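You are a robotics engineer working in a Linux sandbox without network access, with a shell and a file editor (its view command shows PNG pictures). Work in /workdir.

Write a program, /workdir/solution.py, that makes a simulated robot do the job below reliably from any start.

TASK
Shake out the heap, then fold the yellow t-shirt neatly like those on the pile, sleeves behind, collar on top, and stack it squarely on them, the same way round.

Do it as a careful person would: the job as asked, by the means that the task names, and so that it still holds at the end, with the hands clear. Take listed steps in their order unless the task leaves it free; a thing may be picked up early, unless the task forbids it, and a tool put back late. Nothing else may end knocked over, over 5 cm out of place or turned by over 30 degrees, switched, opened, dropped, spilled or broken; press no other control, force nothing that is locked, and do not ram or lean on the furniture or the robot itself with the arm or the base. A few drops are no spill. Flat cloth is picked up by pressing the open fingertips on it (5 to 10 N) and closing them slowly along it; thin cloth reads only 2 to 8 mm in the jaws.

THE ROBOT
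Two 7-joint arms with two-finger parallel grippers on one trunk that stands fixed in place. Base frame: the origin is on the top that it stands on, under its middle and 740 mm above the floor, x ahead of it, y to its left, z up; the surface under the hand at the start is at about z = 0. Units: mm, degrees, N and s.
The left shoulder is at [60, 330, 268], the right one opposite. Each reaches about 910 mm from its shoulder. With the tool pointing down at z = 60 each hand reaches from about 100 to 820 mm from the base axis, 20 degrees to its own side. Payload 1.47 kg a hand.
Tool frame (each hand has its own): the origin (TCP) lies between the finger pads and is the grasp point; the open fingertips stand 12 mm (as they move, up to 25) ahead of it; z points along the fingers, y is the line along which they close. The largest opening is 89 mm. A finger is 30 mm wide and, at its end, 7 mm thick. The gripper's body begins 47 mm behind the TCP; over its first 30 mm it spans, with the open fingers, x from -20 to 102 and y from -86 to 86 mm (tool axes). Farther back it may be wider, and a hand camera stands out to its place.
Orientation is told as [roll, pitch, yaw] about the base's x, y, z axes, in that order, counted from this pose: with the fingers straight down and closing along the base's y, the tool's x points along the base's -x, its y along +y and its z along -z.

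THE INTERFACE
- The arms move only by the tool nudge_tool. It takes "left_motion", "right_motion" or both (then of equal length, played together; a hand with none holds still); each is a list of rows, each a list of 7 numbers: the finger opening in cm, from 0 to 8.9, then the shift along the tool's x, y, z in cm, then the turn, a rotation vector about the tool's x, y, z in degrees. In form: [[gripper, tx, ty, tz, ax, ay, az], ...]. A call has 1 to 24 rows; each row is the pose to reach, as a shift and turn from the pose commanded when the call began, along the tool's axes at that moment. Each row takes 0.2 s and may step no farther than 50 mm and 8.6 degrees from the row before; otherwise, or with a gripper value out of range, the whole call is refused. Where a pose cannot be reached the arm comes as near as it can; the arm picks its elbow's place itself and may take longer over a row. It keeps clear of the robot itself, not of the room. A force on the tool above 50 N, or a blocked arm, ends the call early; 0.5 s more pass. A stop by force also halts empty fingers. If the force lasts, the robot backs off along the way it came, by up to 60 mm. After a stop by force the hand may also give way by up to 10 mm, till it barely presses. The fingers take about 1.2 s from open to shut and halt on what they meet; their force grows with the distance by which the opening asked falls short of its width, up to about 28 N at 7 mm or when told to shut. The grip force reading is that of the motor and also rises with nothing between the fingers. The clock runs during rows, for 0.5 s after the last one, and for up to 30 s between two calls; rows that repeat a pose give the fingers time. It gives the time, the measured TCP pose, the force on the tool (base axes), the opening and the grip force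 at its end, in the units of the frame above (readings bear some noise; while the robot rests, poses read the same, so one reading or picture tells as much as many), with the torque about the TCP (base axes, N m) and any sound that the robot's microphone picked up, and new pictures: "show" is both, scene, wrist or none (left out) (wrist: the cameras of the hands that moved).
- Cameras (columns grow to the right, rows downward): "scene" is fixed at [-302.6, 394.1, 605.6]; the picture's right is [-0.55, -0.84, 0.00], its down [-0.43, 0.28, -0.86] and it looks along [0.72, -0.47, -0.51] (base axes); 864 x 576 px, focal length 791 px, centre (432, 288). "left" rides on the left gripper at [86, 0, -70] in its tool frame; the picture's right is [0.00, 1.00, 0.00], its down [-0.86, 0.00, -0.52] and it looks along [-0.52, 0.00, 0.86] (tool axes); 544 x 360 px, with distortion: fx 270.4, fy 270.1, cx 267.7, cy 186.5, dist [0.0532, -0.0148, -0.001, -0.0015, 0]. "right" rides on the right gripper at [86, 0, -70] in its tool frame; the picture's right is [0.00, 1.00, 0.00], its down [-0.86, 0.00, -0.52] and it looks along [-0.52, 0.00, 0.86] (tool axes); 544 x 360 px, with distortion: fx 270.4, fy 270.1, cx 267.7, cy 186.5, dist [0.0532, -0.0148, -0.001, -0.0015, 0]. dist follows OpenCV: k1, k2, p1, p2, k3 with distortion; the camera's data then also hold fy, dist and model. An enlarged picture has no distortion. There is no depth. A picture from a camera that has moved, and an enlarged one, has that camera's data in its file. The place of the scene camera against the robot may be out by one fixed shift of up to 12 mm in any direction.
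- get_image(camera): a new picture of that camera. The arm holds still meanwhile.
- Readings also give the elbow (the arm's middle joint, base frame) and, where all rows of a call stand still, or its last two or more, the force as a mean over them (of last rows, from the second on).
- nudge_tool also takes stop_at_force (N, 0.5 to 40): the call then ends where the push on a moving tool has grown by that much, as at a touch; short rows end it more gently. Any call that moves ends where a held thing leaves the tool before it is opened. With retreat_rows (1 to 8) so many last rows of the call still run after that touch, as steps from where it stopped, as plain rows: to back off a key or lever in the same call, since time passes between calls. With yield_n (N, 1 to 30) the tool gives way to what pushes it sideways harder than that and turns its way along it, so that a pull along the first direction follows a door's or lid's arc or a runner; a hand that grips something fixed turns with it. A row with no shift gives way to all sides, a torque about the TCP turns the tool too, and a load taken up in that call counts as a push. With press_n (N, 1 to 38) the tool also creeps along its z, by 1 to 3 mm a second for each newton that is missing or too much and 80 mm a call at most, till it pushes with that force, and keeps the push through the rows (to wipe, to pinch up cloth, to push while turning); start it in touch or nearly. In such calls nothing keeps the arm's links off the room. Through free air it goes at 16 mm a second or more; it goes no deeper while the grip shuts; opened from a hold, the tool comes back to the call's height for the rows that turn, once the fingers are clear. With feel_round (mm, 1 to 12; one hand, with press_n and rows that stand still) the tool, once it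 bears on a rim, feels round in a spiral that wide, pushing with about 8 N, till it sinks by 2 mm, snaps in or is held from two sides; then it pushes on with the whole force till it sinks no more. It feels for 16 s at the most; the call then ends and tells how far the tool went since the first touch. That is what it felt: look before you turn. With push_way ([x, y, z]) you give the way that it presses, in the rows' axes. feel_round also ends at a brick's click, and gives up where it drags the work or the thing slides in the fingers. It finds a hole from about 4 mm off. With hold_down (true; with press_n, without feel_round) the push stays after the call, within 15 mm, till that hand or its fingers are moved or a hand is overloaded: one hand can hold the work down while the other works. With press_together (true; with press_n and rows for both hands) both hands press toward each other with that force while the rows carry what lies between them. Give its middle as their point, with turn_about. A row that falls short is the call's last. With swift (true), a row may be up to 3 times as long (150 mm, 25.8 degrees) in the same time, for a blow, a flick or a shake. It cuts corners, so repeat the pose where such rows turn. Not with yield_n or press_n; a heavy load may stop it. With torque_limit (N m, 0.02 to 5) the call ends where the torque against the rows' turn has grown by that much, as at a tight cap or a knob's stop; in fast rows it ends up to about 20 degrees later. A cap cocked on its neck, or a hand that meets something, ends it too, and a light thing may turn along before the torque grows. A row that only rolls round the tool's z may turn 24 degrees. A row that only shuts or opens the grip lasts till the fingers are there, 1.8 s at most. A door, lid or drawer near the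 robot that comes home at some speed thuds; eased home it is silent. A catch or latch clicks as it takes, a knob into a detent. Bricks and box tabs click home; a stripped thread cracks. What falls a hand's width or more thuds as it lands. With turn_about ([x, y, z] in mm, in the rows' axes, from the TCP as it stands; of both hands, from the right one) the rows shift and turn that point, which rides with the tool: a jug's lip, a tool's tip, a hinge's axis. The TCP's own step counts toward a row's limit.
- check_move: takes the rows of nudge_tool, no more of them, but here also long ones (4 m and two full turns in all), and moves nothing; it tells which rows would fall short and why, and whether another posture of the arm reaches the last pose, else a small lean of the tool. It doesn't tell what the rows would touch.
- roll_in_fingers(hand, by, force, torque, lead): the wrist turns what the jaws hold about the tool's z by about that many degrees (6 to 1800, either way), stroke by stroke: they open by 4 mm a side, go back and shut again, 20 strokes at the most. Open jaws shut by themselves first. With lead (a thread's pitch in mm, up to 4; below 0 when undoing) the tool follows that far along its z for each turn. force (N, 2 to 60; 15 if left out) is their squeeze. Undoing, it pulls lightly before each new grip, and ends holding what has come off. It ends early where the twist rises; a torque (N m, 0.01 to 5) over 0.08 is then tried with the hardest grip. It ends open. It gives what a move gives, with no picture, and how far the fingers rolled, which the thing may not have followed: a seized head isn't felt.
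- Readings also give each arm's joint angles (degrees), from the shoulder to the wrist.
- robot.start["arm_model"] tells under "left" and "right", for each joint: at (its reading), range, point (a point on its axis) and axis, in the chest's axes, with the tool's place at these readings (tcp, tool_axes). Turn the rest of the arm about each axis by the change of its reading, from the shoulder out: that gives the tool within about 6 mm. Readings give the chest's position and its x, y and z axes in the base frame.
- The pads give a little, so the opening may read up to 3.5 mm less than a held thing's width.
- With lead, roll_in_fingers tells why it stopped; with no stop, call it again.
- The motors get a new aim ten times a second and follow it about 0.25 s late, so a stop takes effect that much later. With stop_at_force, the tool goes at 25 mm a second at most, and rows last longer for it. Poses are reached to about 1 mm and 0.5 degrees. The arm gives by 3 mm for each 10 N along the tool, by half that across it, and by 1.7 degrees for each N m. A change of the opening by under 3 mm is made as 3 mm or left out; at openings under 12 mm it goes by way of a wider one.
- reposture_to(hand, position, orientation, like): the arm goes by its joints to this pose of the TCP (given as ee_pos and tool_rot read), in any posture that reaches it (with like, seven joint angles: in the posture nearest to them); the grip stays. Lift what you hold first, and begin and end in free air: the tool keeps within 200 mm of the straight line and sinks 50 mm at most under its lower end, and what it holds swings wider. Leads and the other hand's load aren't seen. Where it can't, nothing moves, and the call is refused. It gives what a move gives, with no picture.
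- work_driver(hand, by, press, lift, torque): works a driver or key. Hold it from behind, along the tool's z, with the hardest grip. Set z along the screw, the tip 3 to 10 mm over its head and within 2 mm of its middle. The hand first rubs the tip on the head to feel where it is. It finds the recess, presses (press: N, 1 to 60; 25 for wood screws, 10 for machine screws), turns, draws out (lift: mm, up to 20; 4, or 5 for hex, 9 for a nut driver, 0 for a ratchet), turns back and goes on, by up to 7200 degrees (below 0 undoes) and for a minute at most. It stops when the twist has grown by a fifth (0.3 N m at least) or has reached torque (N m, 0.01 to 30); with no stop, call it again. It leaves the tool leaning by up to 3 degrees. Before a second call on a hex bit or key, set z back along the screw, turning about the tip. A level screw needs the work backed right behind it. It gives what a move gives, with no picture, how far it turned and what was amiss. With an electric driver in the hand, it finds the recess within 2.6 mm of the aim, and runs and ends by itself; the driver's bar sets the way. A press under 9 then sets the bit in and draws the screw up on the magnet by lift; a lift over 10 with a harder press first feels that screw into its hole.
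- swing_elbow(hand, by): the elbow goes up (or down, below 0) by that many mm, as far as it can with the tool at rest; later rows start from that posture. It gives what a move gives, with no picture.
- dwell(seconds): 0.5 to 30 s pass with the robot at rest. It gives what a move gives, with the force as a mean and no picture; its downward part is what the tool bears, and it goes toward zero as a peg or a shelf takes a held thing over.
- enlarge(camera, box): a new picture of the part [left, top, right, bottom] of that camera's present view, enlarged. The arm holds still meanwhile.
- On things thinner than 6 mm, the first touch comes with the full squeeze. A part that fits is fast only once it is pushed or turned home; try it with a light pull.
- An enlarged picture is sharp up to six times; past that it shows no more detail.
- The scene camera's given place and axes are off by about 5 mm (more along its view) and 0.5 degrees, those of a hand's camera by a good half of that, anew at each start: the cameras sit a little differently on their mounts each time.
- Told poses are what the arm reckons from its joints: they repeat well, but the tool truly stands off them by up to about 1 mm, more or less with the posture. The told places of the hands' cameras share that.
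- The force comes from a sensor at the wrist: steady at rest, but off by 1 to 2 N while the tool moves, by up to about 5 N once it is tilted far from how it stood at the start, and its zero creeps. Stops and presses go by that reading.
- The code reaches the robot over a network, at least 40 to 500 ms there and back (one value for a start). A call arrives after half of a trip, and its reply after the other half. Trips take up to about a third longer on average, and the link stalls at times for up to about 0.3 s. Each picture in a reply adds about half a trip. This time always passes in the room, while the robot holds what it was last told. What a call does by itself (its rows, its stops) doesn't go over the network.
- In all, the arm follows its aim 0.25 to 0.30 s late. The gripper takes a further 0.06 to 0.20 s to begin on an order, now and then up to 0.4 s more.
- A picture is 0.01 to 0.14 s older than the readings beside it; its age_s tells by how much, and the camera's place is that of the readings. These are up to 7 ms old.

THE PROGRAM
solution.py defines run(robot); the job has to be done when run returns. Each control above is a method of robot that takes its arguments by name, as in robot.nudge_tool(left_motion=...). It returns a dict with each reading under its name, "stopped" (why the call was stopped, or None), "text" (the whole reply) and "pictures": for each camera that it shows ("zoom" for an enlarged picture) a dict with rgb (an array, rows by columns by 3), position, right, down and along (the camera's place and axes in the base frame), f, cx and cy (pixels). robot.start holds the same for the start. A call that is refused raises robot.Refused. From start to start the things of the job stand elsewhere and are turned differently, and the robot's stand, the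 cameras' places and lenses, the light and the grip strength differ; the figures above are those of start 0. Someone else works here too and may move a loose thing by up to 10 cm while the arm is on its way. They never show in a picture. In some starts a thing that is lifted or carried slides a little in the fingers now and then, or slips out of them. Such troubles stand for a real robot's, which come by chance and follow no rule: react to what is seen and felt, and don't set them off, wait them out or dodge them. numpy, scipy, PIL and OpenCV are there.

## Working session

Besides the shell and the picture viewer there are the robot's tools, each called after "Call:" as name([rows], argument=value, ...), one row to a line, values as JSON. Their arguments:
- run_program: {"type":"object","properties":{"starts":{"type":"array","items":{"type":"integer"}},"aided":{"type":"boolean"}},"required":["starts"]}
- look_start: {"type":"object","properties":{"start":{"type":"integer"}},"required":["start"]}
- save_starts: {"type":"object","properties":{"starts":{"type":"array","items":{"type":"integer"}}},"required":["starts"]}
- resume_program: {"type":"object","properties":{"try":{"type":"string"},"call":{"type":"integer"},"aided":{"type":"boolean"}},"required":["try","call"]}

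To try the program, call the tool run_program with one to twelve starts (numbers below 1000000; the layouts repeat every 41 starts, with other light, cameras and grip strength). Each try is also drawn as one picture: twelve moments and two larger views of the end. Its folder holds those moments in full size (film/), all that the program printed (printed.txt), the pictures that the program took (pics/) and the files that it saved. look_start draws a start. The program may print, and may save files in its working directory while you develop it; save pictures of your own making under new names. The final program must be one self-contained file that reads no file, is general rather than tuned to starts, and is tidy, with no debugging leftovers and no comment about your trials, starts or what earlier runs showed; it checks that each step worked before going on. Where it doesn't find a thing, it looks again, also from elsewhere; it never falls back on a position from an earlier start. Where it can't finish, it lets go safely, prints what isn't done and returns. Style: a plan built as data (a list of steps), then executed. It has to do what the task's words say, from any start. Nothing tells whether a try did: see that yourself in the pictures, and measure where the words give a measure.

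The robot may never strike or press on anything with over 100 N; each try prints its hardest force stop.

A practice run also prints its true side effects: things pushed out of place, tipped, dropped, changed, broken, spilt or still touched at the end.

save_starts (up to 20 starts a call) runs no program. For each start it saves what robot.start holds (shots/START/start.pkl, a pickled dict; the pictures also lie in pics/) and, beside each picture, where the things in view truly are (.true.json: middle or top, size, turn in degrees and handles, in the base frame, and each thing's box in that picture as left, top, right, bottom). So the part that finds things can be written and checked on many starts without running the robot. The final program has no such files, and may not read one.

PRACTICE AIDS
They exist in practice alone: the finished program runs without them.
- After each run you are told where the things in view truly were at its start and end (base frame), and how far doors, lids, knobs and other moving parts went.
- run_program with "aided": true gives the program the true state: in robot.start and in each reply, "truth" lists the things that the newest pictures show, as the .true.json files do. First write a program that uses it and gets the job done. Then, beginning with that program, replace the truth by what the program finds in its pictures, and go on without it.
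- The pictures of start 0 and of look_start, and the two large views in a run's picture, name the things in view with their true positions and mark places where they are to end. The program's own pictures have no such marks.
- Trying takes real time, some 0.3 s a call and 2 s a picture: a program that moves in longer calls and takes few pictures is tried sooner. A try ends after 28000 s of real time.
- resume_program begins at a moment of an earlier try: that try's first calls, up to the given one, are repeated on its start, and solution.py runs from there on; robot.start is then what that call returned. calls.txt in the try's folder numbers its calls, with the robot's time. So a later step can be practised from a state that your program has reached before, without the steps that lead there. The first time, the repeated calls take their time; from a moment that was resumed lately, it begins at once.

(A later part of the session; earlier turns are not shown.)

```bash
cd /workdir; ls; ls runs | tail -8; cat runs/029_start4/log.txt | cut -c1-220 | tail -150
```

```text
dev
pics
runs
shots
solution.py
src
start0
028_start2
028_start26
028_start4
028_start5
028_start7
028_start8
028_start9
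029_start4
#2 [3s t=151.7] nudge {'swift': True}  | l [400, 300, 399] [4, 9, 26] F[-0.5, 0.0, -0.2] w89.0 e43 j51,-21,-36,104,-9,103,-138
#3 [6s t=155.2] repos {'like': [-77, -16, 0, 105, 7, 119, -164]}  | r [150, -578, 400] [0, 28, -91] F[0.5, 0.4, -0.7] w88.3 e47 j-73,-16,-4,105,7,119,-163
#4 [8s t=156.2] nudge {'show': 'wrist'}  | r [150, -578, 400] [0, 28, -91] F[0.5, 0.3, -0.8] w88.3 e47 j-73,-16,-4,104,7,119,-163
    piles [([151.0, -535.0, 31.0], 9.0), ([140.0, -546.0, 10.0], 6.0)]
    truth [[104.0, -29.0, 19.0], [104.0, 21.0, 21.0], [205.0, 33.0, 24.0], [201.0, -63.0, 19.0]] neck [95.0, -3.0, 18.0] open 0.3 top 40.0
SEE [151.8, -537.5] 8.4 215.5 172.8 [3.5, 1.3] expected
#5 [11s t=161.1] repos {'like': [-66, -21, 0, 145, 0, 83, 15]}  | r [152, -537, 177] [8, -26, 97] F[0.6, 0.6, -0.5] w88.3 e41 j-69,-21,2,145,1,83,15
#6 [12s t=162.7] nudge   | r [152, -538, 83] [0, 0, 98] F[0.0, -0.4, -0.6] w79.7 e9 j-67,-37,2,175,1,42,15
#7 [14s t=165.1] nudge {'stop_at_force': 4} STOP stopped in row 8 (right hand): the force on the tool changed by as much as was asked; the commanded pose now lies on the row's line, as far along as the tool got | r [152,
#8 [18s t=166.7] nudge {'press_n': 18}  | r [152, -539, 49] [0, 0, 98] F[-1.2, 3.7, 13.9] w82.6 e27 j-67,-27,1,177,1,30,15
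#9 [25s t=170.9] nudge   | r [362, -251, 49] [0, 0, 90] F[-3.3, -8.1, 14.9] w82.9 e58 j-30,-12,49,161,19,28,92
#10 [27s t=172.3] nudge  STOP stopped in row 3 (right hand): the held thing left the tool; the commanded pose is now the measured one | r [359, -249, 127] [6, 2, 90] F[-0.1, -0.3, -0.3] w79.7 e5 j-30,-24,45,151,20,55,89
#11 [28s t=173.3] nudge   | r [360, -251, 167] [10, 2, 90] F[0.2, -0.2, -0.1] w79.7 e-1 j-30,-26,42,144,17,66,89
top 41.0
#12 [32s t=179.3] repos {'like': [6, 0, 0, 88, 8, 119, -162]}  | r [403, -258, 400] [0, 28, -10] F[0.4, 0.3, -0.2] w79.7 e114 j-5,0,11,88,9,119,-162
#13 [34s t=180.6] nudge {'show': 'wrist'}  | r [403, -258, 400] [0, 28, -10] F[0.6, 0.5, -0.2] w89.0 e114 j-5,0,11,88,9,119,-162
    piles [([347.0, -249.0, 31.0], -1.0), ([337.0, -251.0, 10.0], -4.0)]
    truth [[104.0, -29.0, 19.0], [104.0, 21.0, 21.0], [205.0, 33.0, 24.0], [201.0, -63.0, 19.0]] neck [95.0, -3.0, 18.0] open 0.3 top 40.0
SEE [348.6, -248.8] -1.7 211.8 171.0 [3.6, 1.3] expected [360.0, -250.0] 0
#14 [37s t=183.3] repos {'like': [71, -3, -40, 84, 13, 120, -144]}  | r [330, -110, 440] [0, 26, 0] F[0.6, 0.4, -0.1] w89.0 e98 j66,-3,-35,84,13,120,-144
#16 [39s t=185.7] nudge {'show': 'wrist', 'swift': True}  | l [329, 110, 440] [0, 26, 0] F[-0.5, -0.1, -0.2] w89.0 e97 j60,-3,-30,84,13,120,-145 | r [330, -110, 440] [0, 26, 0] F[0.5, 0.4, 0.0] w89.0 e100 j66,-3,-35,84,1
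    truth [[104.0, -29.0, 19.0], [104.0, 21.0, 21.0], [205.0, 33.0, 24.0], [201.0, -63.0, 19.0]] neck [95.0, -3.0, 18.0] open 0.3 top 40.0
LOOK
packet [191.2, -6.5] 4.0 211.2 170.3
    rooms [-34, 32] 0.2s
#18 [45s t=193.1] nudge {'swift': True}  | l [268, 62, 126] [-45, -4, -84] F[-0.5, 0.1, -0.7] w49.6 e149 j23,10,10,128,28,80,113 | r [272, -64, 127] [45, -5, 92] F[0.7, 0.7, 0.2] w49.6 e157 j29,12,5,124,24,83,109
#19 [48s t=195.4] nudge   | l [301, 65, 42] [-45, -4, -84] F[-0.6, 0.3, -0.5] w49.6 e214 j22,25,9,123,26,71,108 | r [303, -61, 41] [45, -5, 92] F[0.9, 0.8, 0.3] w49.6 e216 j29,27,4,119,24,74,105
#20 [55s t=197.0] nudge   | l [268, 62, 41] [-45, -4, -84] F[-0.2, 0.0, -0.7] w49.6 e198 j24,21,10,129,28,68,108 | r [270, -64, 42] [45, -5, 92] F[0.8, 0.8, -0.4] w49.6 e198 j30,23,5,126,25,71,105
#21 [73s t=199.5] nudge   | l [268, 62, 41] [-45, -4, -84] F[-0.6, -0.4, -0.4] w7.0 e198 j24,21,10,129,28,68,108 | r [270, -64, 42] [45, -4, 92] F[1.0, 1.1, -0.1] w7.7 e199 j30,23,5,125,25,72,105
#22 [99s t=202.9] nudge   | l [268, 65, 310] [-18, -5, -85] F[0.0, -2.0, -0.1] w6.7 e2 j27,-22,11,124,20,88,128 | r [279, -67, 310] [18, -5, 93] F[0.4, 2.1, -1.0] w7.0 e21 j31,-18,8,121,17,89,122
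    truth [[249.0, -33.0, 104.0], [250.0, 24.0, 91.0], [254.0, 37.0, 210.0], [257.0, -65.0, 213.0]] neck [234.0, -10.0, 120.0] open 0.1 top 310.0
#23 [122s t=206.0] nudge {'show': 'scene'}  | l [216, -180, 283] [0, -5, -92] F[0.3, -2.1, -0.1] w6.7 e107 j39,8,36,100,-4,68,164 | r [226, -311, 283] [38, -4, 87] F[0.9, 2.8, -0.7] w7.0 e-31 j20,-30,-17,136,1,110,100
#24 [157s t=209.8] nudge {'show': 'scene'}  | l [433, -185, 84] [0, -5, -92] F[-2.2, -2.1, 2.2] w7.0 e233 j35,40,23,88,-15,50,150 | r [428, -318, 82] [1, -5, 88] F[-1.1, 1.7, 3.7] w7.7 e93 j23,-4,-23,148,6,36,87
#25 [177s t=212.1] nudge   | l [433, -183, 81] [0, -5, -92] F[-0.4, 0.1, 0.0] w33.9 e233 j35,40,23,89,-15,50,150 | r [428, -318, 82] [1, -5, 88] F[0.5, 0.1, -0.4] w33.6 e93 j23,-4,-23,148,6,36,87
#26 [187s t=214.3] nudge   | l [447, -185, 182] [0, -5, -92] F[-0.3, -0.4, -0.9] w33.9 e219 j35,36,24,79,-12,64,147 | r [442, -318, 181] [0, -5, 88] F[0.0, -0.2, -0.7] w33.6 e42 j21,-15,-21,140,0,53,92
#28 [190s t=219.3] nudge {'swift': True}  | l [398, 300, 399] [4, 9, 25] F[-0.6, -0.1, -0.2] w89.0 e28 j-1,-16,4,104,2,102,-152
#29 [194s t=225.3] repos {'like': [6, -2, 0, 90, 8, 119, -162]}  | r [392, -256, 401] [0, 28, -9] F[0.6, 0.5, -0.5] w33.6 e102 j18,-2,-11,90,8,119,-162
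#30 [197s t=227.2] nudge {'show': 'wrist'}  | r [392, -256, 401] [0, 28, -9] F[0.5, 0.5, -0.5] w89.0 e102 j18,-2,-11,90,8,119,-162
    piles [([347.0, -249.0, 31.0], -1.0), ([337.0, -251.0, 10.0], -4.0)]
    truth [[258.0, -276.0, 59.0], [246.0, -202.0, 55.0], [358.0, -204.0, 59.0], [359.0, -315.0, 62.0]] neck [261.0, -252.0, 60.0] open 0.3 top 77.0
SEE [349.7, -251.0] -1.0 208.0 183.6 [3.6, 1.3] expected [348.6, -248.8] -1.7
T TEST
#31 [202s t=233.8] repos {'like': [16, -22, 0, 141, 0, 73, 107]}  | r [349, -249, 205] [12, 4, 89] F[0.0, 0.1, 0.2] w89.0 e1 j14,-22,2,141,1,73,107
#32 [203s t=235.2] nudge   | r [348, -249, 112] [0, 0, 88] F[-0.2, -0.3, -0.2] w80.0 e-4 j14,-23,2,160,1,43,106
#33 [217s t=238.6] nudge {'stop_at_force': 4} STOP stopped in row 11 (right hand): the force on the tool changed by as much as was asked; the commanded pose now lies on the row's line, as far along as the tool got | r [3
#34 [232s t=240.2] nudge {'press_n': 14}  | r [351, -248, 61] [0, 0, 88] F[-1.6, -2.2, 13.4] w82.9 e47 j13,-13,3,163,2,30,106
#35 [257s t=242.8] nudge  STOP stopped in row 10 (right hand): the held thing left the tool; the commanded pose is now the measured one | r [287, -455, 56] [0, 0, 96] F[0.0, -0.3, -0.1] w80.0 e-5 j-12,-22,-21,170,-15,31,
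#36 [265s t=244.4] nudge   | r [269, -521, 56] [0, 0, 98] F[0.2, -0.1, -0.2] w80.0 e10 j-17,-18,-30,166,-17,30,52
#37 [267s t=246.2] nudge   | r [271, -519, 196] [10, -12, 97] F[0.2, 0.2, -0.3] w80.0 e-19 j-14,-24,-25,142,-9,76,49
#38 [272s t=251.4] repos {'like': [-52, -5, 0, 94, 8, 119, -162]}  | r [287, -560, 400] [0, 28, -67] F[0.6, 0.4, -0.7] w80.0 e74 j-45,-5,-6,94,8,119,-162
#39 [274s t=252.6] nudge {'show': 'wrist'}  | r [287, -560, 400] [0, 28, -67] F[0.5, 0.5, -0.7] w89.0 e74 j-45,-5,-6,94,8,119,-162
    piles []
    truth [[237.0, -394.0, 9.0], [227.0, -287.0, 54.0], [334.0, -309.0, 60.0], [344.0, -398.0, 15.0]] neck [225.0, -401.0, 20.0] open 0.2 top 97.0
SEE [342.9, -329.4] 32.0 258.9 222.1 [4.5, 1.6] expected [270.0, -520.0] 8.4
#40 [276s t=254.9] repos {'like': [0, -22, 0, 141, 0, 77, -122]}  | r [343, -329, 206] [-13, 8, -59] F[0.0, 0.1, 0.2] w89.0 e-2 j-1,-22,1,141,0,77,-122
#41 [278s t=256.4] nudge   | r [342, -330, 110] [0, 0, -58] F[-0.4, -0.4, -0.3] w80.0 e-24 j0,-27,0,163,0,44,-122
#42 [292s t=259.4] nudge {'stop_at_force': 4}  | r [344, -330, 61] [0, 0, -58] F[0.3, -2.0, 2.9] w80.3 e27 j0,-16,0,166,0,30,-122
#43 [305s t=261.1] nudge {'press_n': 14}  | r [345, -331, 55] [0, 0, -58] F[-0.7, -4.1, 9.0] w81.6 e36 j0,-15,-1,166,0,29,-122
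#44 [342s t=264.9] nudge   | r [359, -249, 53] [0, 0, -160] F[0.6, 0.0, 2.7] w80.3 e59 j-4,-10,21,161,7,28,-10
#45 [380s t=268.4] nudge   | r [360, -250, 51] [0, 0, 100] F[-0.3, -0.4, 0.6] w79.7 e60 j-16,-10,33,161,12,28,86
    SOUND ['heard: thud']
#46 [392s t=270.1] nudge   | r [360, -249, 195] [10, 1, 100] F[-0.1, -0.5, -0.4] w80.0 e-8 j-18,-24,30,142,12,70,84
#47 [400s t=275.9] repos {'like': [6, 0, 0, 88, 8, 119, -162]}  | r [403, -257, 400] [0, 28, -10] F[0.4, 0.7, 0.2] w80.0 e114 j0,0,6,87,8,119,-162
#48 [402s t=277.4] nudge {'show': 'wrist'}  | r [403, -257, 400] [0, 28, -10] F[0.5, 0.7, 0.0] w89.0 e114 j0,0,6,87,8,119,-162
    piles [([353.0, -231.0, 10.0], -25.0)]
    truth [[337.0, -138.0, 25.0], [483.0, -262.0, 13.0], [379.0, -287.0, 51.0], [269.0, -224.0, 36.0]] neck [366.0, -143.0, 29.0] open 0.3 top 82.0
SEE [362.3, -236.3] 160.8 232.7 157.4 [5.6, 6.2] expected [360.0, -250.0] 0
```

```bash
cd /workdir; cat dev/e6.py; cat src/e_pile.py; cat dev/dbg.py
```

```text
BENCH = Grid((20, 620), (-390, 390), 1.5)
FAKE = 'PILE' in os.environ
def look(H, z=15):
    ph = H.photos({h: Pose.at((330, 110 * SIDE[h]), 440, 0, (26, 0), OPEN) for h in HANDS})
    v = TopView(ph, BENCH, z); H.robot.shirt(); log('LOOK'); H.square_elbows()
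    return min((Patch(v, m) for m in v.patches()), key=lambda p: abs(p.middle[1]))
def piles(H):
    ts = sorted((t for t in H.reply.get('truth') or [] if t['name'].startswith('folded')), key=lambda t: -t['centre'][2])
    log('    piles', [(t['centre'], wrap(t['yaw'] - 90)) for t in ts]); H.robot.shirt()
def see(H, h, place, angle=None, expect=None, z=42):
    v = H.view_from_above(h, np.array(place, float), z); piles(H)
    if FAKE: return expect
    P = min((Patch(v, m) for m in v.patches(20000)), key=lambda p: np.linalg.norm(p.middle - place))
    b = block_around(P, angle); c = collar_lines(P, b)
    if angle is None and c[1] > c[0]: b = b._replace(angle=wrap(b.angle + 180))
    log('SEE', b.middle, wrap(b.angle), b.length, b.width, np.array(c, float) * 100, 'expected', *(expect[:2] if expect else []))
    return b._replace(length=229, width=189)
def carry(H, P, packet, pile, top):
    lean, opening, depth, half = 45, 50, 22, packet.width / 2 - 24
    turn = wrap(pile.angle - packet.angle, 0, 180); ln = packet.length
    fold = packet.place(ln / 2); high = top + ln + 30
    end = pile.place(ln / 2 - 24); begin = end - pile.along * (ln + 5)
    plan = {}
    for h in HANDS:
        s = SIDE[h]; out = packet.along; yaw = packet.angle - 90
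        def T(xy, z, t, l):
            o = heading(packet.angle + turn * t); v = across(o) * s
            p = H.touching(xy + v * (half + 3), z, yaw + turn * t, o * l + v * 5)
            return H.touching(xy + v * (half + 3), z, p.yaw, eased(h, p).lean)
        e = P.edge(packet.place(0, s * half), out)
        way = [H.touching(e - out * (depth + opening / 2 * np.cos(np.radians(lean))), 2, yaw, out * lean + across(out) * s * 5, opening),
               T(fold - out * 20, 45, 0, lean), T(fold - out * 40, 0.7 * ln, 0, 30), T(fold - out * 30, high, 0, 18), T(begin, high, 1, 0), T(begin, top + ln + 5, 1, 0)]
        way += [T(begin + (end - begin) * t, top + 14 + (ln - 14) * (1 - t) * (1 + 0.3 * t), 1, 0) for t in np.linspace(0, 1, 7)[1:]]
        p = way[-1].but(grip=34)
        plan[h] = way + [p.but(xy=p.xy + pile.along * 12).raised(20), eased(h, p.but(xy=p.xy + pile.along * 15).raised(100))]
    W = H.approach([plan], [4])
    pre = {h: w[0].but(xy=w[0].xy + packet.along * (depth + 12)) for h, w in W.items()}
    H.move({h: [p.raised(60), p.raised(20), p] for h, p in pre.items()})
    H.move({h: [w[0]] for h, w in W.items()}, step=10)
    H.move({h: [H.pose[h].but(grip=0)] for h in HANDS})
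    H.move({h: w[1:4] for h, w in W.items()}, step=25); H.robot.shirt()
    for h in HANDS: H.raise_elbow(h)
    H.move({h: w[4:6] for h, w in W.items()}, step=25, show='scene')
    H.move({h: w[6:-2] for h, w in W.items()}, step=25, show='scene')
    H.move({h: [H.pose[h].but(grip=34)] for h in HANDS})
    H.move({h: w[-2:] for h, w in W.items()}, step=20)
def park(H, o): H.go_to({o: Pose.at((400, 300 * SIDE[o]), 400, 25 * SIDE[o], (10, 0), OPEN)})
def run(robot):
    R = Spy(robot); H = Mover(R); h = 'right'; o = 'left'
    try:
        park(H, o)
        fake = None
        if FAKE: x, y, a = eval(os.environ['PILE']); fake = Block(np.array([x, y], float), a, 229, 189)
        home = see(H, h, (151, -535), None, fake)
        stage = home._replace(middle=np.array([360., 250 * SIDE[h]]), angle=0)
        via = home._replace(middle=home.place((270 - home.middle[0]) / home.along[0]))
        top = H.slide(h, [home, via, stage], 42); log('top', top)
        pile = see(H, h, stage.middle, 0, stage)
        p = Pose.at((330, 110 * SIDE[h]), 440, 0, (26, 0), OPEN); H.swing(h, p, H.upright(h, p, SHOULDER_TURN))
        P = look(H, 22); packet = block_around(P, 0); log('packet', *packet)
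        carry(H, P, packet, pile, 42)
        park(H, o)
        b = see(H, h, pile.middle, 0, pile, 65)
        log('T TEST')
        H.slide(h, [pile, via], 70, 14)
        b = see(H, h, via.middle, via.angle, via, 65)
        H.slide(h, [b, stage, stage._replace(angle=-170)], 70, 14)
        b = see(H, h, stage.middle, -170, stage, 65)
    except Setback as e:
        log('SETBACK', e); print('setback', e)


class Block(namedtuple("Block", "middle angle length width")):
    """A folded shirt from above; the angle points from its collar to its fold."""

    @property
    def along(self):
        return heading(self.angle)

    def place(self, u, v=0.0):
        return Frame(self.middle, self.angle).place(u, v)

    def gap_to(self, place):
        u, v = Frame(self.middle, self.angle).local(place)
        return np.hypot(max(abs(u) - self.length / 2, 0), max(abs(v) - self.width / 2, 0))

    def is_near(self, other, distance, turn):
        return np.linalg.norm(self.middle - other.middle) < distance and abs(wrap(self.angle - other.angle)) < turn


def block_around(patch, angle_near=None):
    """The rectangle that a folded shirt fills, squared to its straight edges."""
    (x, y), sizes, angle = cv2.minAreaRect(patch.rim.astype(np.float32))
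    angle = angle + 90 * (sizes[1] > sizes[0]) if angle_near is None else wrap(angle, angle_near, 90)
    middle = np.array([x, y])
    for _ in range(2):
        frame = Frame(middle, angle)
        stations = np.linspace(-65, 65, 14)
        sides = [[side * frame.local(patch.edge(frame.place(u), side * frame.side))[1] for u in stations] for side in (1, -1)]
        left, right = (np.polyfit(stations, side, 1) for side in sides)
        u = frame.local(patch.rim)[0]
        middle = frame.place((u.max() + u.min()) / 2, (left[1] - right[1]) / 2)
        angle += np.degrees(left[0] - right[0]) / 2
    return Block(middle, angle, np.ptp(u), left[1] + right[1])


def collar_lines(patch, block):
    """How strong the lines are in the middle of the collar's end, and of the other end."""
    u, v = Frame(block.middle, block.angle).local(patch.places)
    lines = patch.view.creases()[patch.mask]
    inner = (patch.depth(patch.places) > 12) & (np.abs(v) < 55)
    return [lines[inner & (end * u > block.length / 2 - 75)].std() for end in (-1, 1)]


FOOT_RADIUS = 65
SLIDE_FORCE = 18
PIVOT_LEAD, MOST_SLIP, MOST_CURVE = 65, 14, 0.4


def slide_path(block, goal, push_angle):
    """The block's poses under a two-finger push that brings it as near to the goal as a steady push can.

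    A point a little ahead of its middle can be steered like a car, with a little slip to the side.
    """
    turn = wrap(goal.angle - block.angle)

    def rolled(values):
        length, slip, *curves = values
        turns = np.r_[0, np.cumsum(np.interp(np.linspace(0, 2, 12), [0, 1, 2], curves))] * length / 12
        steps = heading(push_angle + slip + (turns[1:] + turns[:-1]) / 2).T * length / 12
        leads = PIVOT_LEAD * heading(push_angle + turns).T
        middles = block.middle + leads[0] + np.vstack([[0, 0], np.cumsum(steps, 0)]) - leads
        return [block._replace(middle=middle, angle=block.angle + by) for middle, by in zip(middles, turns)]

    def misses(values):
        path = rolled(values)
        crowding = [max(FOOT_RADIUS + 20 - min(stop.gap_to(foot) for foot in SHOULDER.values()), 0) for stop in path]
        return [*(path[-1].middle - goal.middle), 2.5 * (path[-1].angle - block.angle - turn), 0.2 * values[1],
                *(8 * values[2:]), *crowding]

    limits = np.array([[0, -MOST_SLIP] + [-MOST_CURVE] * 3, [600, MOST_SLIP] + [MOST_CURVE] * 3])
    guess = [np.linalg.norm(goal.middle - block.middle) + 1, 0, 0, 0, 0]
    return rolled(optimize.least_squares(misses, guess, bounds=limits, x_scale=[30, 4, 0.1, 0.1, 0.1], max_nfev=25).x)


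def drawn_up(hand, pose, by):
    """A pose above this one, with the wrist leant away from the arm's foot when it is near to it."""
    out = pose.xy - SHOULDER[hand]
    return pose.raised(by).but(lean=pose.lean + unit(out) * np.clip((360 - np.linalg.norm(out)) / 5, 0, 28))


class Mover(Hands):
    """Looks at the pile and slides it over the table with one hand."""

    def swing_over(self, hand, ways):
        """Swings the hand to the start of the roomiest of these ways, and returns that way."""
        rated = []
        for way in ways:
            joints = self.upright(hand, way[0])
            room = min(self.swing_room(hand, joints), self.room({hand: way}, postures={hand: (way[0], joints)}))
            rated.append((min(room, AMPLE_ROOM), way, joints))
            if room >= AMPLE_ROOM:
                break
        room, way, joints = max(rated, key=lambda option: option[0], default=(0, None, None))
        if room <= 0:
            raise Setback("no free way for the arm")
        self.swing(hand, way[0], joints)
        return way

    def view_from_above(self, hand, place, z):
        """A top view of what lies at that place and height."""
        bearing = angle_of(place - SHOULDER[hand])
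        yaws = [bearing + SIDE[hand] * turn for turn in (25, 55, 85, 335, 305)]
        self.swing_over(hand, [[Pose.at(place + 44 * heading(yaw), 400, yaw, 28 * heading(yaw), OPEN)] for yaw in yaws])
        self.move({hand: [self.pose[hand].but(grip=OPEN)]}, show="wrist")
        grid = Grid(place[0] + np.array([-330, 330]), place[1] + np.array([-330, 330]), 1.5)
        return TopView([Photo(self.reply["pictures"][hand])], grid, z)

    def slide(self, hand, stops, top, force=SLIDE_FORCE):
        """Presses the open fingertips on the pile and draws it through these poses; returns the height felt."""
        def on(block, closing):
            return self.pinch_pose(hand, block.middle, heading(block.angle + closing), 80, top)._replace(
                yaw=block.angle + closing - 90)

        def stroke(closing):
            way = [on(block, closing) for block in stops]
            return [drawn_up(hand, way[0], 120), *way, drawn_up(hand, way[-1], 110)]

        way = self.swing_over(hand, [way for closing in (0, 90) for way in wound(hand, stroke(closing))])
        self.move({hand: [way[1].raised(25)]})
        self.play(self.divide({hand: [way[1].raised(-25)]}, 5, 5), stop_at_force=4)
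        felt = top + self.pose[hand].z - way[1].z
        self.play({hand: [self.pose[hand]] * 4}, press_n=force)
        sunk = self.pose[hand].z - way[1].z
        self.move({hand: [pose.raised(sunk) for pose in way[2:-1]]}, step=24, turn=8)
        self.move({hand: way[-1:]})
        return felt

    def push(self, hand, block, goal):
        """Slides the block toward the goal with the open fingertips against one of its edges."""
        offset = angle_of(goal.middle - block.middle) - block.angle - wrap(goal.angle - block.angle) / 2
        face = 90 * round(offset / 90)
        depth = (block.width if face % 180 else block.length) / 2 + 15
        path = slide_path(block, goal, block.angle + face)

        def behind(stop, gap=0):
            way = heading(stop.angle + face)
            return self.touching(stop.middle - way * (depth + gap), 2, stop.angle + face, -4 * way, OPEN)

        first, last = behind(path[0], 25), behind(path[-1], 20)
        stroke = [drawn_up(hand, first, 150), first, *map(behind, path), last, last.raised(70), drawn_up(hand, last, 150)]
        way = self.swing_over(hand, wound(hand, stroke, 360))
        self.move({hand: way[1:2]})
        self.move({hand: way[2:-3]}, step=28)
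        self.move({hand: way[-3:]})
        return path[-1]


import os, time, json
START = int(os.getcwd().split('start')[-1].split('_')[0]) if 'start' in os.getcwd() else 0
LOG = open('log.txt', 'a'); T0 = time.time()
def log(*a):
    LOG.write(' '.join(str(np.round(x, 1).tolist()) if isinstance(x, (np.ndarray, float, np.floating)) else str(x) for x in a) + '\n'); LOG.flush()
class Spy:
    def __init__(s, r):
        import pickle
        if 'arm_model' not in r.start: r.start['arm_model'] = pickle.load(open(f'/workdir/shots/{START}/start.pkl', 'rb'))['arm_model']
        s.r = r; s.start = r.start; s.Refused = r.Refused; s.n = 0; s.truth = {t['name']: t for t in r.start.get('truth') or []}
    def __getattr__(s, name):
        def call(**k):
            s.n += 1
            try: d = getattr(s.r, name)(**k)
            except s.r.Refused as e:
                log(f'#{s.n} {name} REFUSED', e); raise
            for t in d.get('truth') or []: s.truth[t['name']] = t
            if name == 'check_move' and 'every' in d['text']: pass
            elif name == 'check_move': log(f'#{s.n} check', d['text'][:260].replace('\n', ';'))
            elif 'left_ee_pos' in d:
                hs = [h for h in HANDS if h + '_motion' in k or k.get('hand') == h]
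                log(f"#{s.n} [{time.time()-T0:.0f}s t={d['time']}] {name[:5]}", {a: (np.round(b).astype(int).tolist() if a == 'like' else b) for a, b in k.items() if 'motion' not in a and b != 'none' and a not in ('position', 'orientation', 'hand')} or '', 'STOP ' + d['stopped'] if d['stopped'] else '',
                    *[f"| {h[0]} {np.round(d[h+'_ee_pos']).astype(int).tolist()} {np.round(d[h+'_tool_rot']).astype(int).tolist()} F{d[h+'_force']} w{d[h+'_width']} e{d[h+'_elbow'][0]:.0f} j{','.join(str(round(x)) for x in d[h+'_joint angles'])}" for h in hs])
                if 'short' in d['text']: log('    SHORT', d['text'].split('time:')[0][:300])
                if 'sound' in d['text'] or 'heard' in d['text']: log('    SOUND', [l for l in d['text'].split('\n') if 'sound' in l or 'heard' in l])
            return d
        return call
    def shirt(s):
        t = s.truth.get('yellow t-shirt')
        if t: log('    truth', t['own_corners'], 'neck', t['neck'], 'open', t['lies_open'], 'top', t['top_z'])
        return t
    def face_down(s):
        c = np.array(s.truth['yellow t-shirt']['own_corners'])[:, :2]
        return (c[:, 0] * np.roll(c[:, 1], -1) - c[:, 1] * np.roll(c[:, 0], -1)).sum() < 0
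_room = Arms.room
def room(s, *ways, **k):
    r = _room(s, *ways, **k)
    if k and r < 18: log('    room', round(r), why(s, *ways, **k))
    s.tried = getattr(s, 'tried', []) + [(r, ways)]; s.rooms = getattr(s, 'rooms', []) + [round(r)]; return r
Arms.room = room
_roomiest = Hands.roomiest
def roomiest(s, *a):
    s.rooms = []; s.tried = []; t = time.process_time(); r = _roomiest(s, *a)
    if len(s.rooms) > 1 or r is None or s.rooms[0] < 25: log('    rooms', s.rooms, f'{time.process_time()-t:.1f}s')
    if s.rooms and max(s.rooms) < 12: log('    why', why(s, *max(s.tried, key=lambda p: p[0])[1]))
    return r
Hands.roomiest = roomiest
def why(H, *stages, postures={}):
    poses = dict(H.pose); Q = {h: H.joints(h) for h in HANDS}; out = []
    for h, p in postures.items(): poses[h], Q[h] = p
    for sn, ways in enumerate(stages):
        tracks = H.divide(ways, 45, 14, poses); n = len(next(iter(tracks.values()))); B = {}
        for h in HANDS:
            q = Q[h]; bs = []; worst = (999,); T = tracks.get(h, [poses[h]] * n); qs = []
            if sn and h in ways: q = H.arm[h].elbow_raised(q)
            for i, p in enumerate(T):
                q, b, sl = H.arm[h].follow(q, [p]); bs.append(b[0]); qs.append(np.round(q).astype(int).tolist())
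                if sl < worst[0]: worst = (round(sl), i, qs[-1], np.round(p).astype(int).tolist())
            B[h] = np.array(bs); Q[h] = q; poses[h] = T[-1]
            if worst[0] < 3: out.append((sn, h, 'joint', worst))
            r = Arm.RADII; fx = fixed_balls(); k = len(Arm.HAND_BALLS)
            for name, g in (('fixed', np.linalg.norm(B[h][:, :k, None] - fx[:, :3], axis=3) - r[:k, None] - fx[:, 3]), ('rear', B[h][..., 0] - r - WORKPLACE_X[0]), ('front', WORKPLACE_X[1] - B[h][..., 0] - r), ('table', B[h][:, :1, 2] - r[0])):
                if g.min() < 15:
                    i = np.unravel_index(g.argmin(), g.shape); out.append((sn, h, name, round(g.min()), [int(x) for x in i], np.round(T[i[0]]).astype(int).tolist(), qs[i[0]]))
        g = np.linalg.norm(B['left'][:, :, None] - B['right'][:, None], axis=3) - r[:, None] - r
        if g.min() < 15:
            i = np.unravel_index(g.argmin(), g.shape); out.append((sn, 'arms', round(g.min()), [int(x) for x in i], [np.round(t[i[0]]).astype(int).tolist() for t in tracks.values()]))
    return out

def ticket(name):
    for k in range(1000):
        try: os.mkdir(f'/tmp/ticket_{name}_{k}'); return k
        except FileExistsError: pass

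_swing_room = Hands.swing_room
def swing_room(s, h, q):
    r = _swing_room(s, h, q)
    if r < 18: log('    swing room', round(r), np.round(s.joints(h)).tolist(), np.round(q).tolist())
    return r
Hands.swing_room = swing_room
```

```bash
cd /workdir; ls runs/029_start4/pics/*.png; cat runs/029_start4/calls.txt | tail -60 | cut -c1-120; cat runs/029_start4/printed.txt | tail
```

```text
runs/029_start4/pics/090_right.png
runs/029_start4/pics/101_right.png
runs/029_start4/pics/104_left.png
runs/029_start4/pics/104_right.png
runs/029_start4/pics/112_scene.png
runs/029_start4/pics/113_scene.png
runs/029_start4/pics/120_right.png
runs/029_start4/pics/131_right.png
runs/029_start4/pics/141_right.png
52 119.5 s reposture_to
53 119.9 s check_move
54 125.0 s nudge_tool
55 126.5 s nudge_tool
56 128.5 s nudge_tool
57 134.2 s nudge_tool
58 135.8 s nudge_tool
59 138.3 s nudge_tool
60 138.6 s check_move
61 143.7 s nudge_tool
62 146.3 s reposture_to
63 149.5 s reposture_to
64 149.8 s check_move
65 151.7 s nudge_tool
66 155.2 s reposture_to
67 156.2 s nudge_tool
68 161.1 s reposture_to
69 162.7 s nudge_tool
70 165.1 s nudge_tool
71 166.7 s nudge_tool
72 170.9 s nudge_tool
73 172.3 s nudge_tool
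74 173.3 s nudge_tool
75 179.3 s reposture_to
76 180.6 s nudge_tool
77 183.3 s reposture_to
78 183.7 s check_move
79 185.7 s nudge_tool
80 186.7 s check_move
81 193.1 s nudge_tool
82 195.4 s nudge_tool
83 197.0 s nudge_tool
84 199.5 s nudge_tool
85 202.9 s nudge_tool
86 206.0 s nudge_tool
87 209.8 s nudge_tool
88 212.1 s nudge_tool
89 214.3 s nudge_tool
90 214.7 s check_move
91 219.3 s nudge_tool
92 225.3 s reposture_to
93 227.2 s nudge_tool
94 233.8 s reposture_to
95 235.2 s nudge_tool
96 238.6 s nudge_tool
97 240.2 s nudge_tool
98 242.8 s nudge_tool
99 244.4 s nudge_tool
100 246.2 s nudge_tool
101 251.4 s reposture_to
102 252.6 s nudge_tool
103 254.9 s reposture_to
104 256.4 s nudge_tool
105 259.4 s nudge_tool
106 261.1 s nudge_tool
107 264.9 s nudge_tool
108 268.4 s nudge_tool
109 270.1 s nudge_tool
110 275.9 s reposture_to
111 277.4 s nudge_tool
```

```bash
cd /workdir; cat src/a_arms.py
```

```text
"""Shakes out a heaped t-shirt, folds it and stacks it on a pile of folded ones.

Lengths are in mm, angles in degrees and forces in N, all in the base frame.
"""
from collections import namedtuple

import cv2
import numpy as np
from scipy import ndimage, optimize
from scipy.spatial.transform import Rotation

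HANDS = ("left", "right")
SIDE = {"left": 1, "right": -1}
OTHER = {"left": "right", "right": "left"}
SHOULDER = {hand: np.array([60.0, 330.0 * SIDE[hand]]) for hand in HANDS}
DOWN = np.diag([-1.0, 1.0, -1.0])
YAW_MIDDLE = 140
MAX_ROWS = 24
OPEN = 89
WORKPLACE_X = (-180, 630)


class Setback(Exception):
    """A step did not work; the shirt has to be looked at again."""


def heading(angle):
    return np.array([np.cos(np.radians(angle)), np.sin(np.radians(angle))])


def angle_of(vector):
    return np.degrees(np.arctan2(vector[1], vector[0]))


def unit(vector):
    return np.asarray(vector, float) / max(np.linalg.norm(vector), 1e-9)


def across(vector):
    return np.array([-vector[1], vector[0]])


def wrap(angle, middle=0.0, period=360):
    return (angle - middle + period / 2) % period - period / 2 + middle


def finger_reach(opening):
    """How far the fingertips stand ahead of the TCP at this opening."""
    return np.sqrt(55.0**2 - ((opening - 18) / 2) ** 2) - 30


class Pose(namedtuple("Pose", "x y z yaw lean_x lean_y grip")):
    """A hand's pose: the lean tips the wrist toward that horizontal direction."""

    @classmethod
    def at(cls, xy, z, yaw, lean=(0, 0), grip=0):
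        return cls(xy[0], xy[1], z, yaw, lean[0], lean[1], grip)

    @property
    def xy(self):
        return np.array(self[:2])

    @property
    def place(self):
        return np.array(self[:3])

    @property
    def lean(self):
        return np.array(self[4:6])

    @property
    def axes(self):
        tip = Rotation.from_rotvec([-self.lean_y, self.lean_x, 0], degrees=True)
        return (tip * Rotation.from_euler("z", self.yaw, degrees=True)).as_matrix() @ DOWN

    def but(self, xy=None, lean=None, **fields):
        if xy is not None:
            fields.update(x=xy[0], y=xy[1])
        if lean is not None:
            fields.update(lean_x=lean[0], lean_y=lean[1])
        return self._replace(**fields)

    def raised(self, by):
        return self._replace(z=self.z + by)


class Arm:
    """One arm's geometry, to foresee its postures and the room that it takes up."""

    HAND_BALLS = np.array([[86, 0, -70, 27], [60, 0, -105, 15], [0, 28, -75, 38], [0, -28, -75, 38], [0, 0, -130, 50],
                           [0, 0, -195, 52], [0, 0, -262, 55], [0, 0, -25, 20], [0, 0, -25, 20]], float)
    ARM_RADII = [62, 52, 52, 58, 88]
    RADII = np.r_[HAND_BALLS[:, 3], ARM_RADII]

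    def __init__(self, model, chest):
        self.zero, self.limits = np.array(model["at"]), np.array(model["range"])
        self.points = np.array(model["point"]) + chest
        self.spins = np.array([unit(axis) for axis in model["axis"]])
        self.skews = np.cross(np.eye(3), self.spins[:, None])
        self.tcp, self.tool = np.array(model["tcp"]) + chest, np.array(model["tool_axes"]).T

    def chain(self, joints):
        """The tool's place and axes, and each joint's point and axis."""
        turn, shift, points, spins = np.eye(3), np.zeros(3), [], []
        for angle, point, spin, skew in zip(np.radians(joints - self.zero), self.points, self.spins, self.skews):
            points.append(turn @ point + shift)
            spins.append(turn @ spin)
            turn = turn @ (np.eye(3) + np.sin(angle) * skew + (1 - np.cos(angle)) * skew @ skew)
            shift = points[-1] - turn @ point
        return turn @ self.tcp + shift, turn @ self.tool, np.array(points), np.array(spins)

    def step(self, joints, goal_place, goal_axes, elbow_lift=0.0):
        """The least change of the joints toward a tool pose, with a swing that raises the elbow."""
        place, axes, points, spins = self.chain(joints)
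        error = np.r_[(goal_place - place) / 1000, np.cross(axes.T, goal_axes.T).sum(0) / 2]
        rates = np.hstack([np.cross(spins, place - points) / 1000, spins]).T
        swing = elbow_lift * np.r_[np.cross(spins[:3], points[3] - points[:3])[:, 2] / 1000, np.zeros(4)]
        change = swing + rates.T @ np.linalg.solve(rates @ rates.T + 1e-5 * np.eye(6), error - rates @ swing)
        return joints + np.degrees(change), points, spins

    def elbow_raised(self, joints):
        place, axes = self.chain(joints)[:2]
        for _ in range(40):
            joints = self.step(joints, place, axes, 2.0)[0]
        return joints

    def solve(self, joints, pose, elbow_lift=0.0):
        """The joints that reach a pose, starting from a rough guess."""
        for _ in range(30):
            change = self.step(joints, pose.place, pose.axes, elbow_lift)[0] - joints
            joints = joints + change * min(1, 15 / max(np.abs(change).max(), 1e-9))
        return joints

    def balls(self, joints, grip):
        """The middles of the balls that cover the hand, the forearm and the elbow."""
        place, axes, points, spins = self.chain(joints)
        hand = self.HAND_BALLS[:, :3].copy()
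        hand[-2:, 1] = grip / 2 + 22, -grip / 2 - 22
        wrist, elbow = points[4], points[3]
        forearm = spins[4] * np.sign(spins[4] @ (elbow - wrist))
        return np.vstack([place + hand @ axes.T, wrist + np.outer([0, 90, 180, 270], forearm), elbow])

    def follow(self, joints, track):
        """The joints at a track's end, the balls that cover the arm along it, and its least distance from a stop."""
        balls, slack = [], np.inf
        for pose in track:
            goal = pose.axes
            joints = self.step(self.step(joints, pose.place, goal)[0], pose.place, goal)[0]
            slack = min(slack, (joints - self.limits[:, 0]).min(), (self.limits[:, 1] - joints).min())
            balls.append(self.balls(joints, pose.grip))
        return joints, np.array(balls), slack


def fixed_balls():
    """The camera pole with its bracket, and the arms' feet and shoulders, as (x, y, z, radius)."""
    pole = [[0, 0, 20, 52], [35, 0, 65, 35]] + [[-0.25 * z, 0, 70 + z, 30] for z in range(0, 700, 50)]
    feet = [[*SHOULDER[hand], z, radius] for hand in HANDS for z, radius in ((30, 64), (110, 58), (190, 60), (268, 85))]
    return np.array(pole + feet, float)


def room_left(balls):
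    """The least gap between the arms, and from them to the trunk, the table and the bounds of the workplace."""
    fixed, radii = fixed_balls(), Arm.RADII
    left, right = balls["left"], balls["right"]
    gaps = [(np.linalg.norm(left[:, :, None] - right[:, None], axis=3) - radii[:, None] - radii).min()]
    for arm in (left, right):
        hand = arm[:, :len(Arm.HAND_BALLS)]
        gaps += [(np.linalg.norm(hand[:, :, None] - fixed[:, :3], axis=3) - Arm.HAND_BALLS[:, 3:] - fixed[:, 3]).min(),
                 (arm[..., 0] - radii).min() - WORKPLACE_X[0], WORKPLACE_X[1] - (arm[..., 0] + radii).max(),
                 (hand[:, 0, 2] - radii[0]).min()]
    return min(gaps)


class Arms:
    """Moves the hands along way points given in the base frame."""

    def __init__(self, robot):
        self.robot = robot
        self.reply = robot.start
        self.arm = {hand: Arm(robot.start["arm_model"][hand], robot.start["chest position"]) for hand in HANDS}
        self.pose = {}
        for hand in HANDS:
            width = self.width(hand)
            self.read_pose(hand, YAW_MIDDLE * SIDE[hand], min(width, OPEN) if width > 20 else 0)

    def width(self, hand):
        return self.reply[hand + "_width"]

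    def read_pose(self, hand, yaw_near, grip):
        """Takes the commanded pose from the readings, allowing for the arm's give."""
        axes = Rotation.from_euler("xyz", self.reply[hand + "_tool_rot"], degrees=True).as_matrix() @ DOWN
        place = np.array(self.reply[hand + "_ee_pos"], float)
        force = np.array(self.reply[hand + "_force"], float)
        if np.linalg.norm(force) > 4:
            place -= 0.15 * (force + axes[:, 2] * (force @ axes[:, 2]))
        lean = -unit(axes[:2, 2]) * np.degrees(np.arccos(np.clip(-axes[2, 2], -1, 1)))
        spin = Pose(0, 0, 0, 0, *lean, 0).axes @ DOWN
        yaw = angle_of((spin.T @ axes @ DOWN)[:2, 0])
        self.pose[hand] = Pose(*place, wrap(yaw, yaw_near), *lean, grip)

    def joints(self, hand):
        return np.array(self.reply[hand + "_joint angles"], float)

    def rows(self, hand, poses):
        start, rows, last = self.pose[hand], [], np.zeros(3)
        back = start.axes.T
        for pose in poses:
            turn = Rotation.from_matrix(back @ pose.axes).as_rotvec(degrees=True)
            last = min(turn, turn - 360 * unit(turn), key=lambda option: np.linalg.norm(option - last))
            rows.append([float(pose.grip) / 10, *(back @ (pose.place - start.place) / 10).tolist(), *last.tolist()])
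        return rows

    def divide(self, ways, step, turn, starts=None):
        """Cuts the hands' way points into rows that they pass together."""
        tracks = {hand: [(starts or self.pose)[hand]] for hand in ways}
        for goals in zip(*ways.values()):
            legs = [(np.array(tracks[hand][-1]), np.array(goal)) for hand, goal in zip(ways, goals)]
            count = max(max(np.linalg.norm((b - a)[:3]) / step, np.linalg.norm((b - a)[3:6]) / turn) for a, b in legs)
            count = max(1, int(np.ceil(count)))
            for hand, (a, b) in zip(ways, legs):
                tracks[hand] += [Pose(*(a + (b - a) * k / count)[:6], b[6]) for k in range(1, count + 1)]
        return {hand: track[1:] for hand, track in tracks.items()}

    def room(self, *stages, postures=None):
        """The least gap on these ways, with the elbows raised between stages; a joint near its stop counts as one.

        A hand with a posture, (pose, joints), starts from there.
        """
        poses, joints, gaps = dict(self.pose), {hand: self.joints(hand) for hand in HANDS}, []
        for hand, posture in (postures or {}).items():
            poses[hand], joints[hand] = posture
        for number, ways in enumerate(stages):
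            tracks, balls = self.divide(ways, 45, 14, poses), {}
            for hand in HANDS:
                if number and hand in ways:
                    joints[hand] = self.arm[hand].elbow_raised(joints[hand])
                track = tracks.get(hand, [poses[hand]])
                joints[hand], balls[hand], slack = self.arm[hand].follow(joints[hand], track)
                poses[hand] = track[-1]
                gaps += [12 + 2 * slack] if hand in ways else []
            gaps.append(room_left(balls))
        return min(gaps)

    def raise_elbow(self, hand):
        arm, joints = self.arm[hand], self.joints(hand)
        if np.linalg.norm(arm.chain(arm.elbow_raised(joints))[2][3] - arm.chain(joints)[2][3]) > 25:
            self.reply = self.robot.swing_elbow(hand=hand, by=200)
            self.read_pose(hand, self.pose[hand].yaw, self.pose[hand].grip)

    def reachable(self, ways):
        tracks = self.divide(ways, 1e4, 60)
        motion = {hand + "_motion": self.rows(hand, track) for hand, track in tracks.items()}
        try:
            return "fall short" not in self.robot.check_move(**motion)["text"]
        except self.robot.Refused:
            return False

    def play(self, tracks, **options):
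        motion = {hand + "_motion": self.rows(hand, track) for hand, track in tracks.items()}
        self.reply = self.robot.nudge_tool(**motion, **options)
        for hand, track in tracks.items():
            self.read_pose(hand, track[-1].yaw, track[-1].grip)

    def move(self, ways, step=45, turn=7.5, show="none", **options):
        """Follows the way points; raises Setback if the hands do not get there."""
        tracks = self.divide(ways, step, turn)
        count = len(next(iter(tracks.values())))
        for part in np.array_split(np.arange(count), -(-count // MAX_ROWS)):
            piece = {hand: track[part[0]:part[-1] + 1] for hand, track in tracks.items()}
            shown = show if part[-1] == count - 1 else "none"
            self.play(piece, show=shown, **options)
            if "left the tool" in (self.reply["stopped"] or "") and all(track[-1].grip for track in piece.values()):
                self.play(self.divide({hand: track[-1:] for hand, track in piece.items()}, step, turn), show=shown, **options)
            if self.reply["stopped"]:
                raise Setback(self.reply["stopped"])
            for hand, track in piece.items():
                if np.linalg.norm(self.pose[hand].place - track[-1].place) > 10:
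                    raise Setback(f"the {hand} hand did not reach its place")
```

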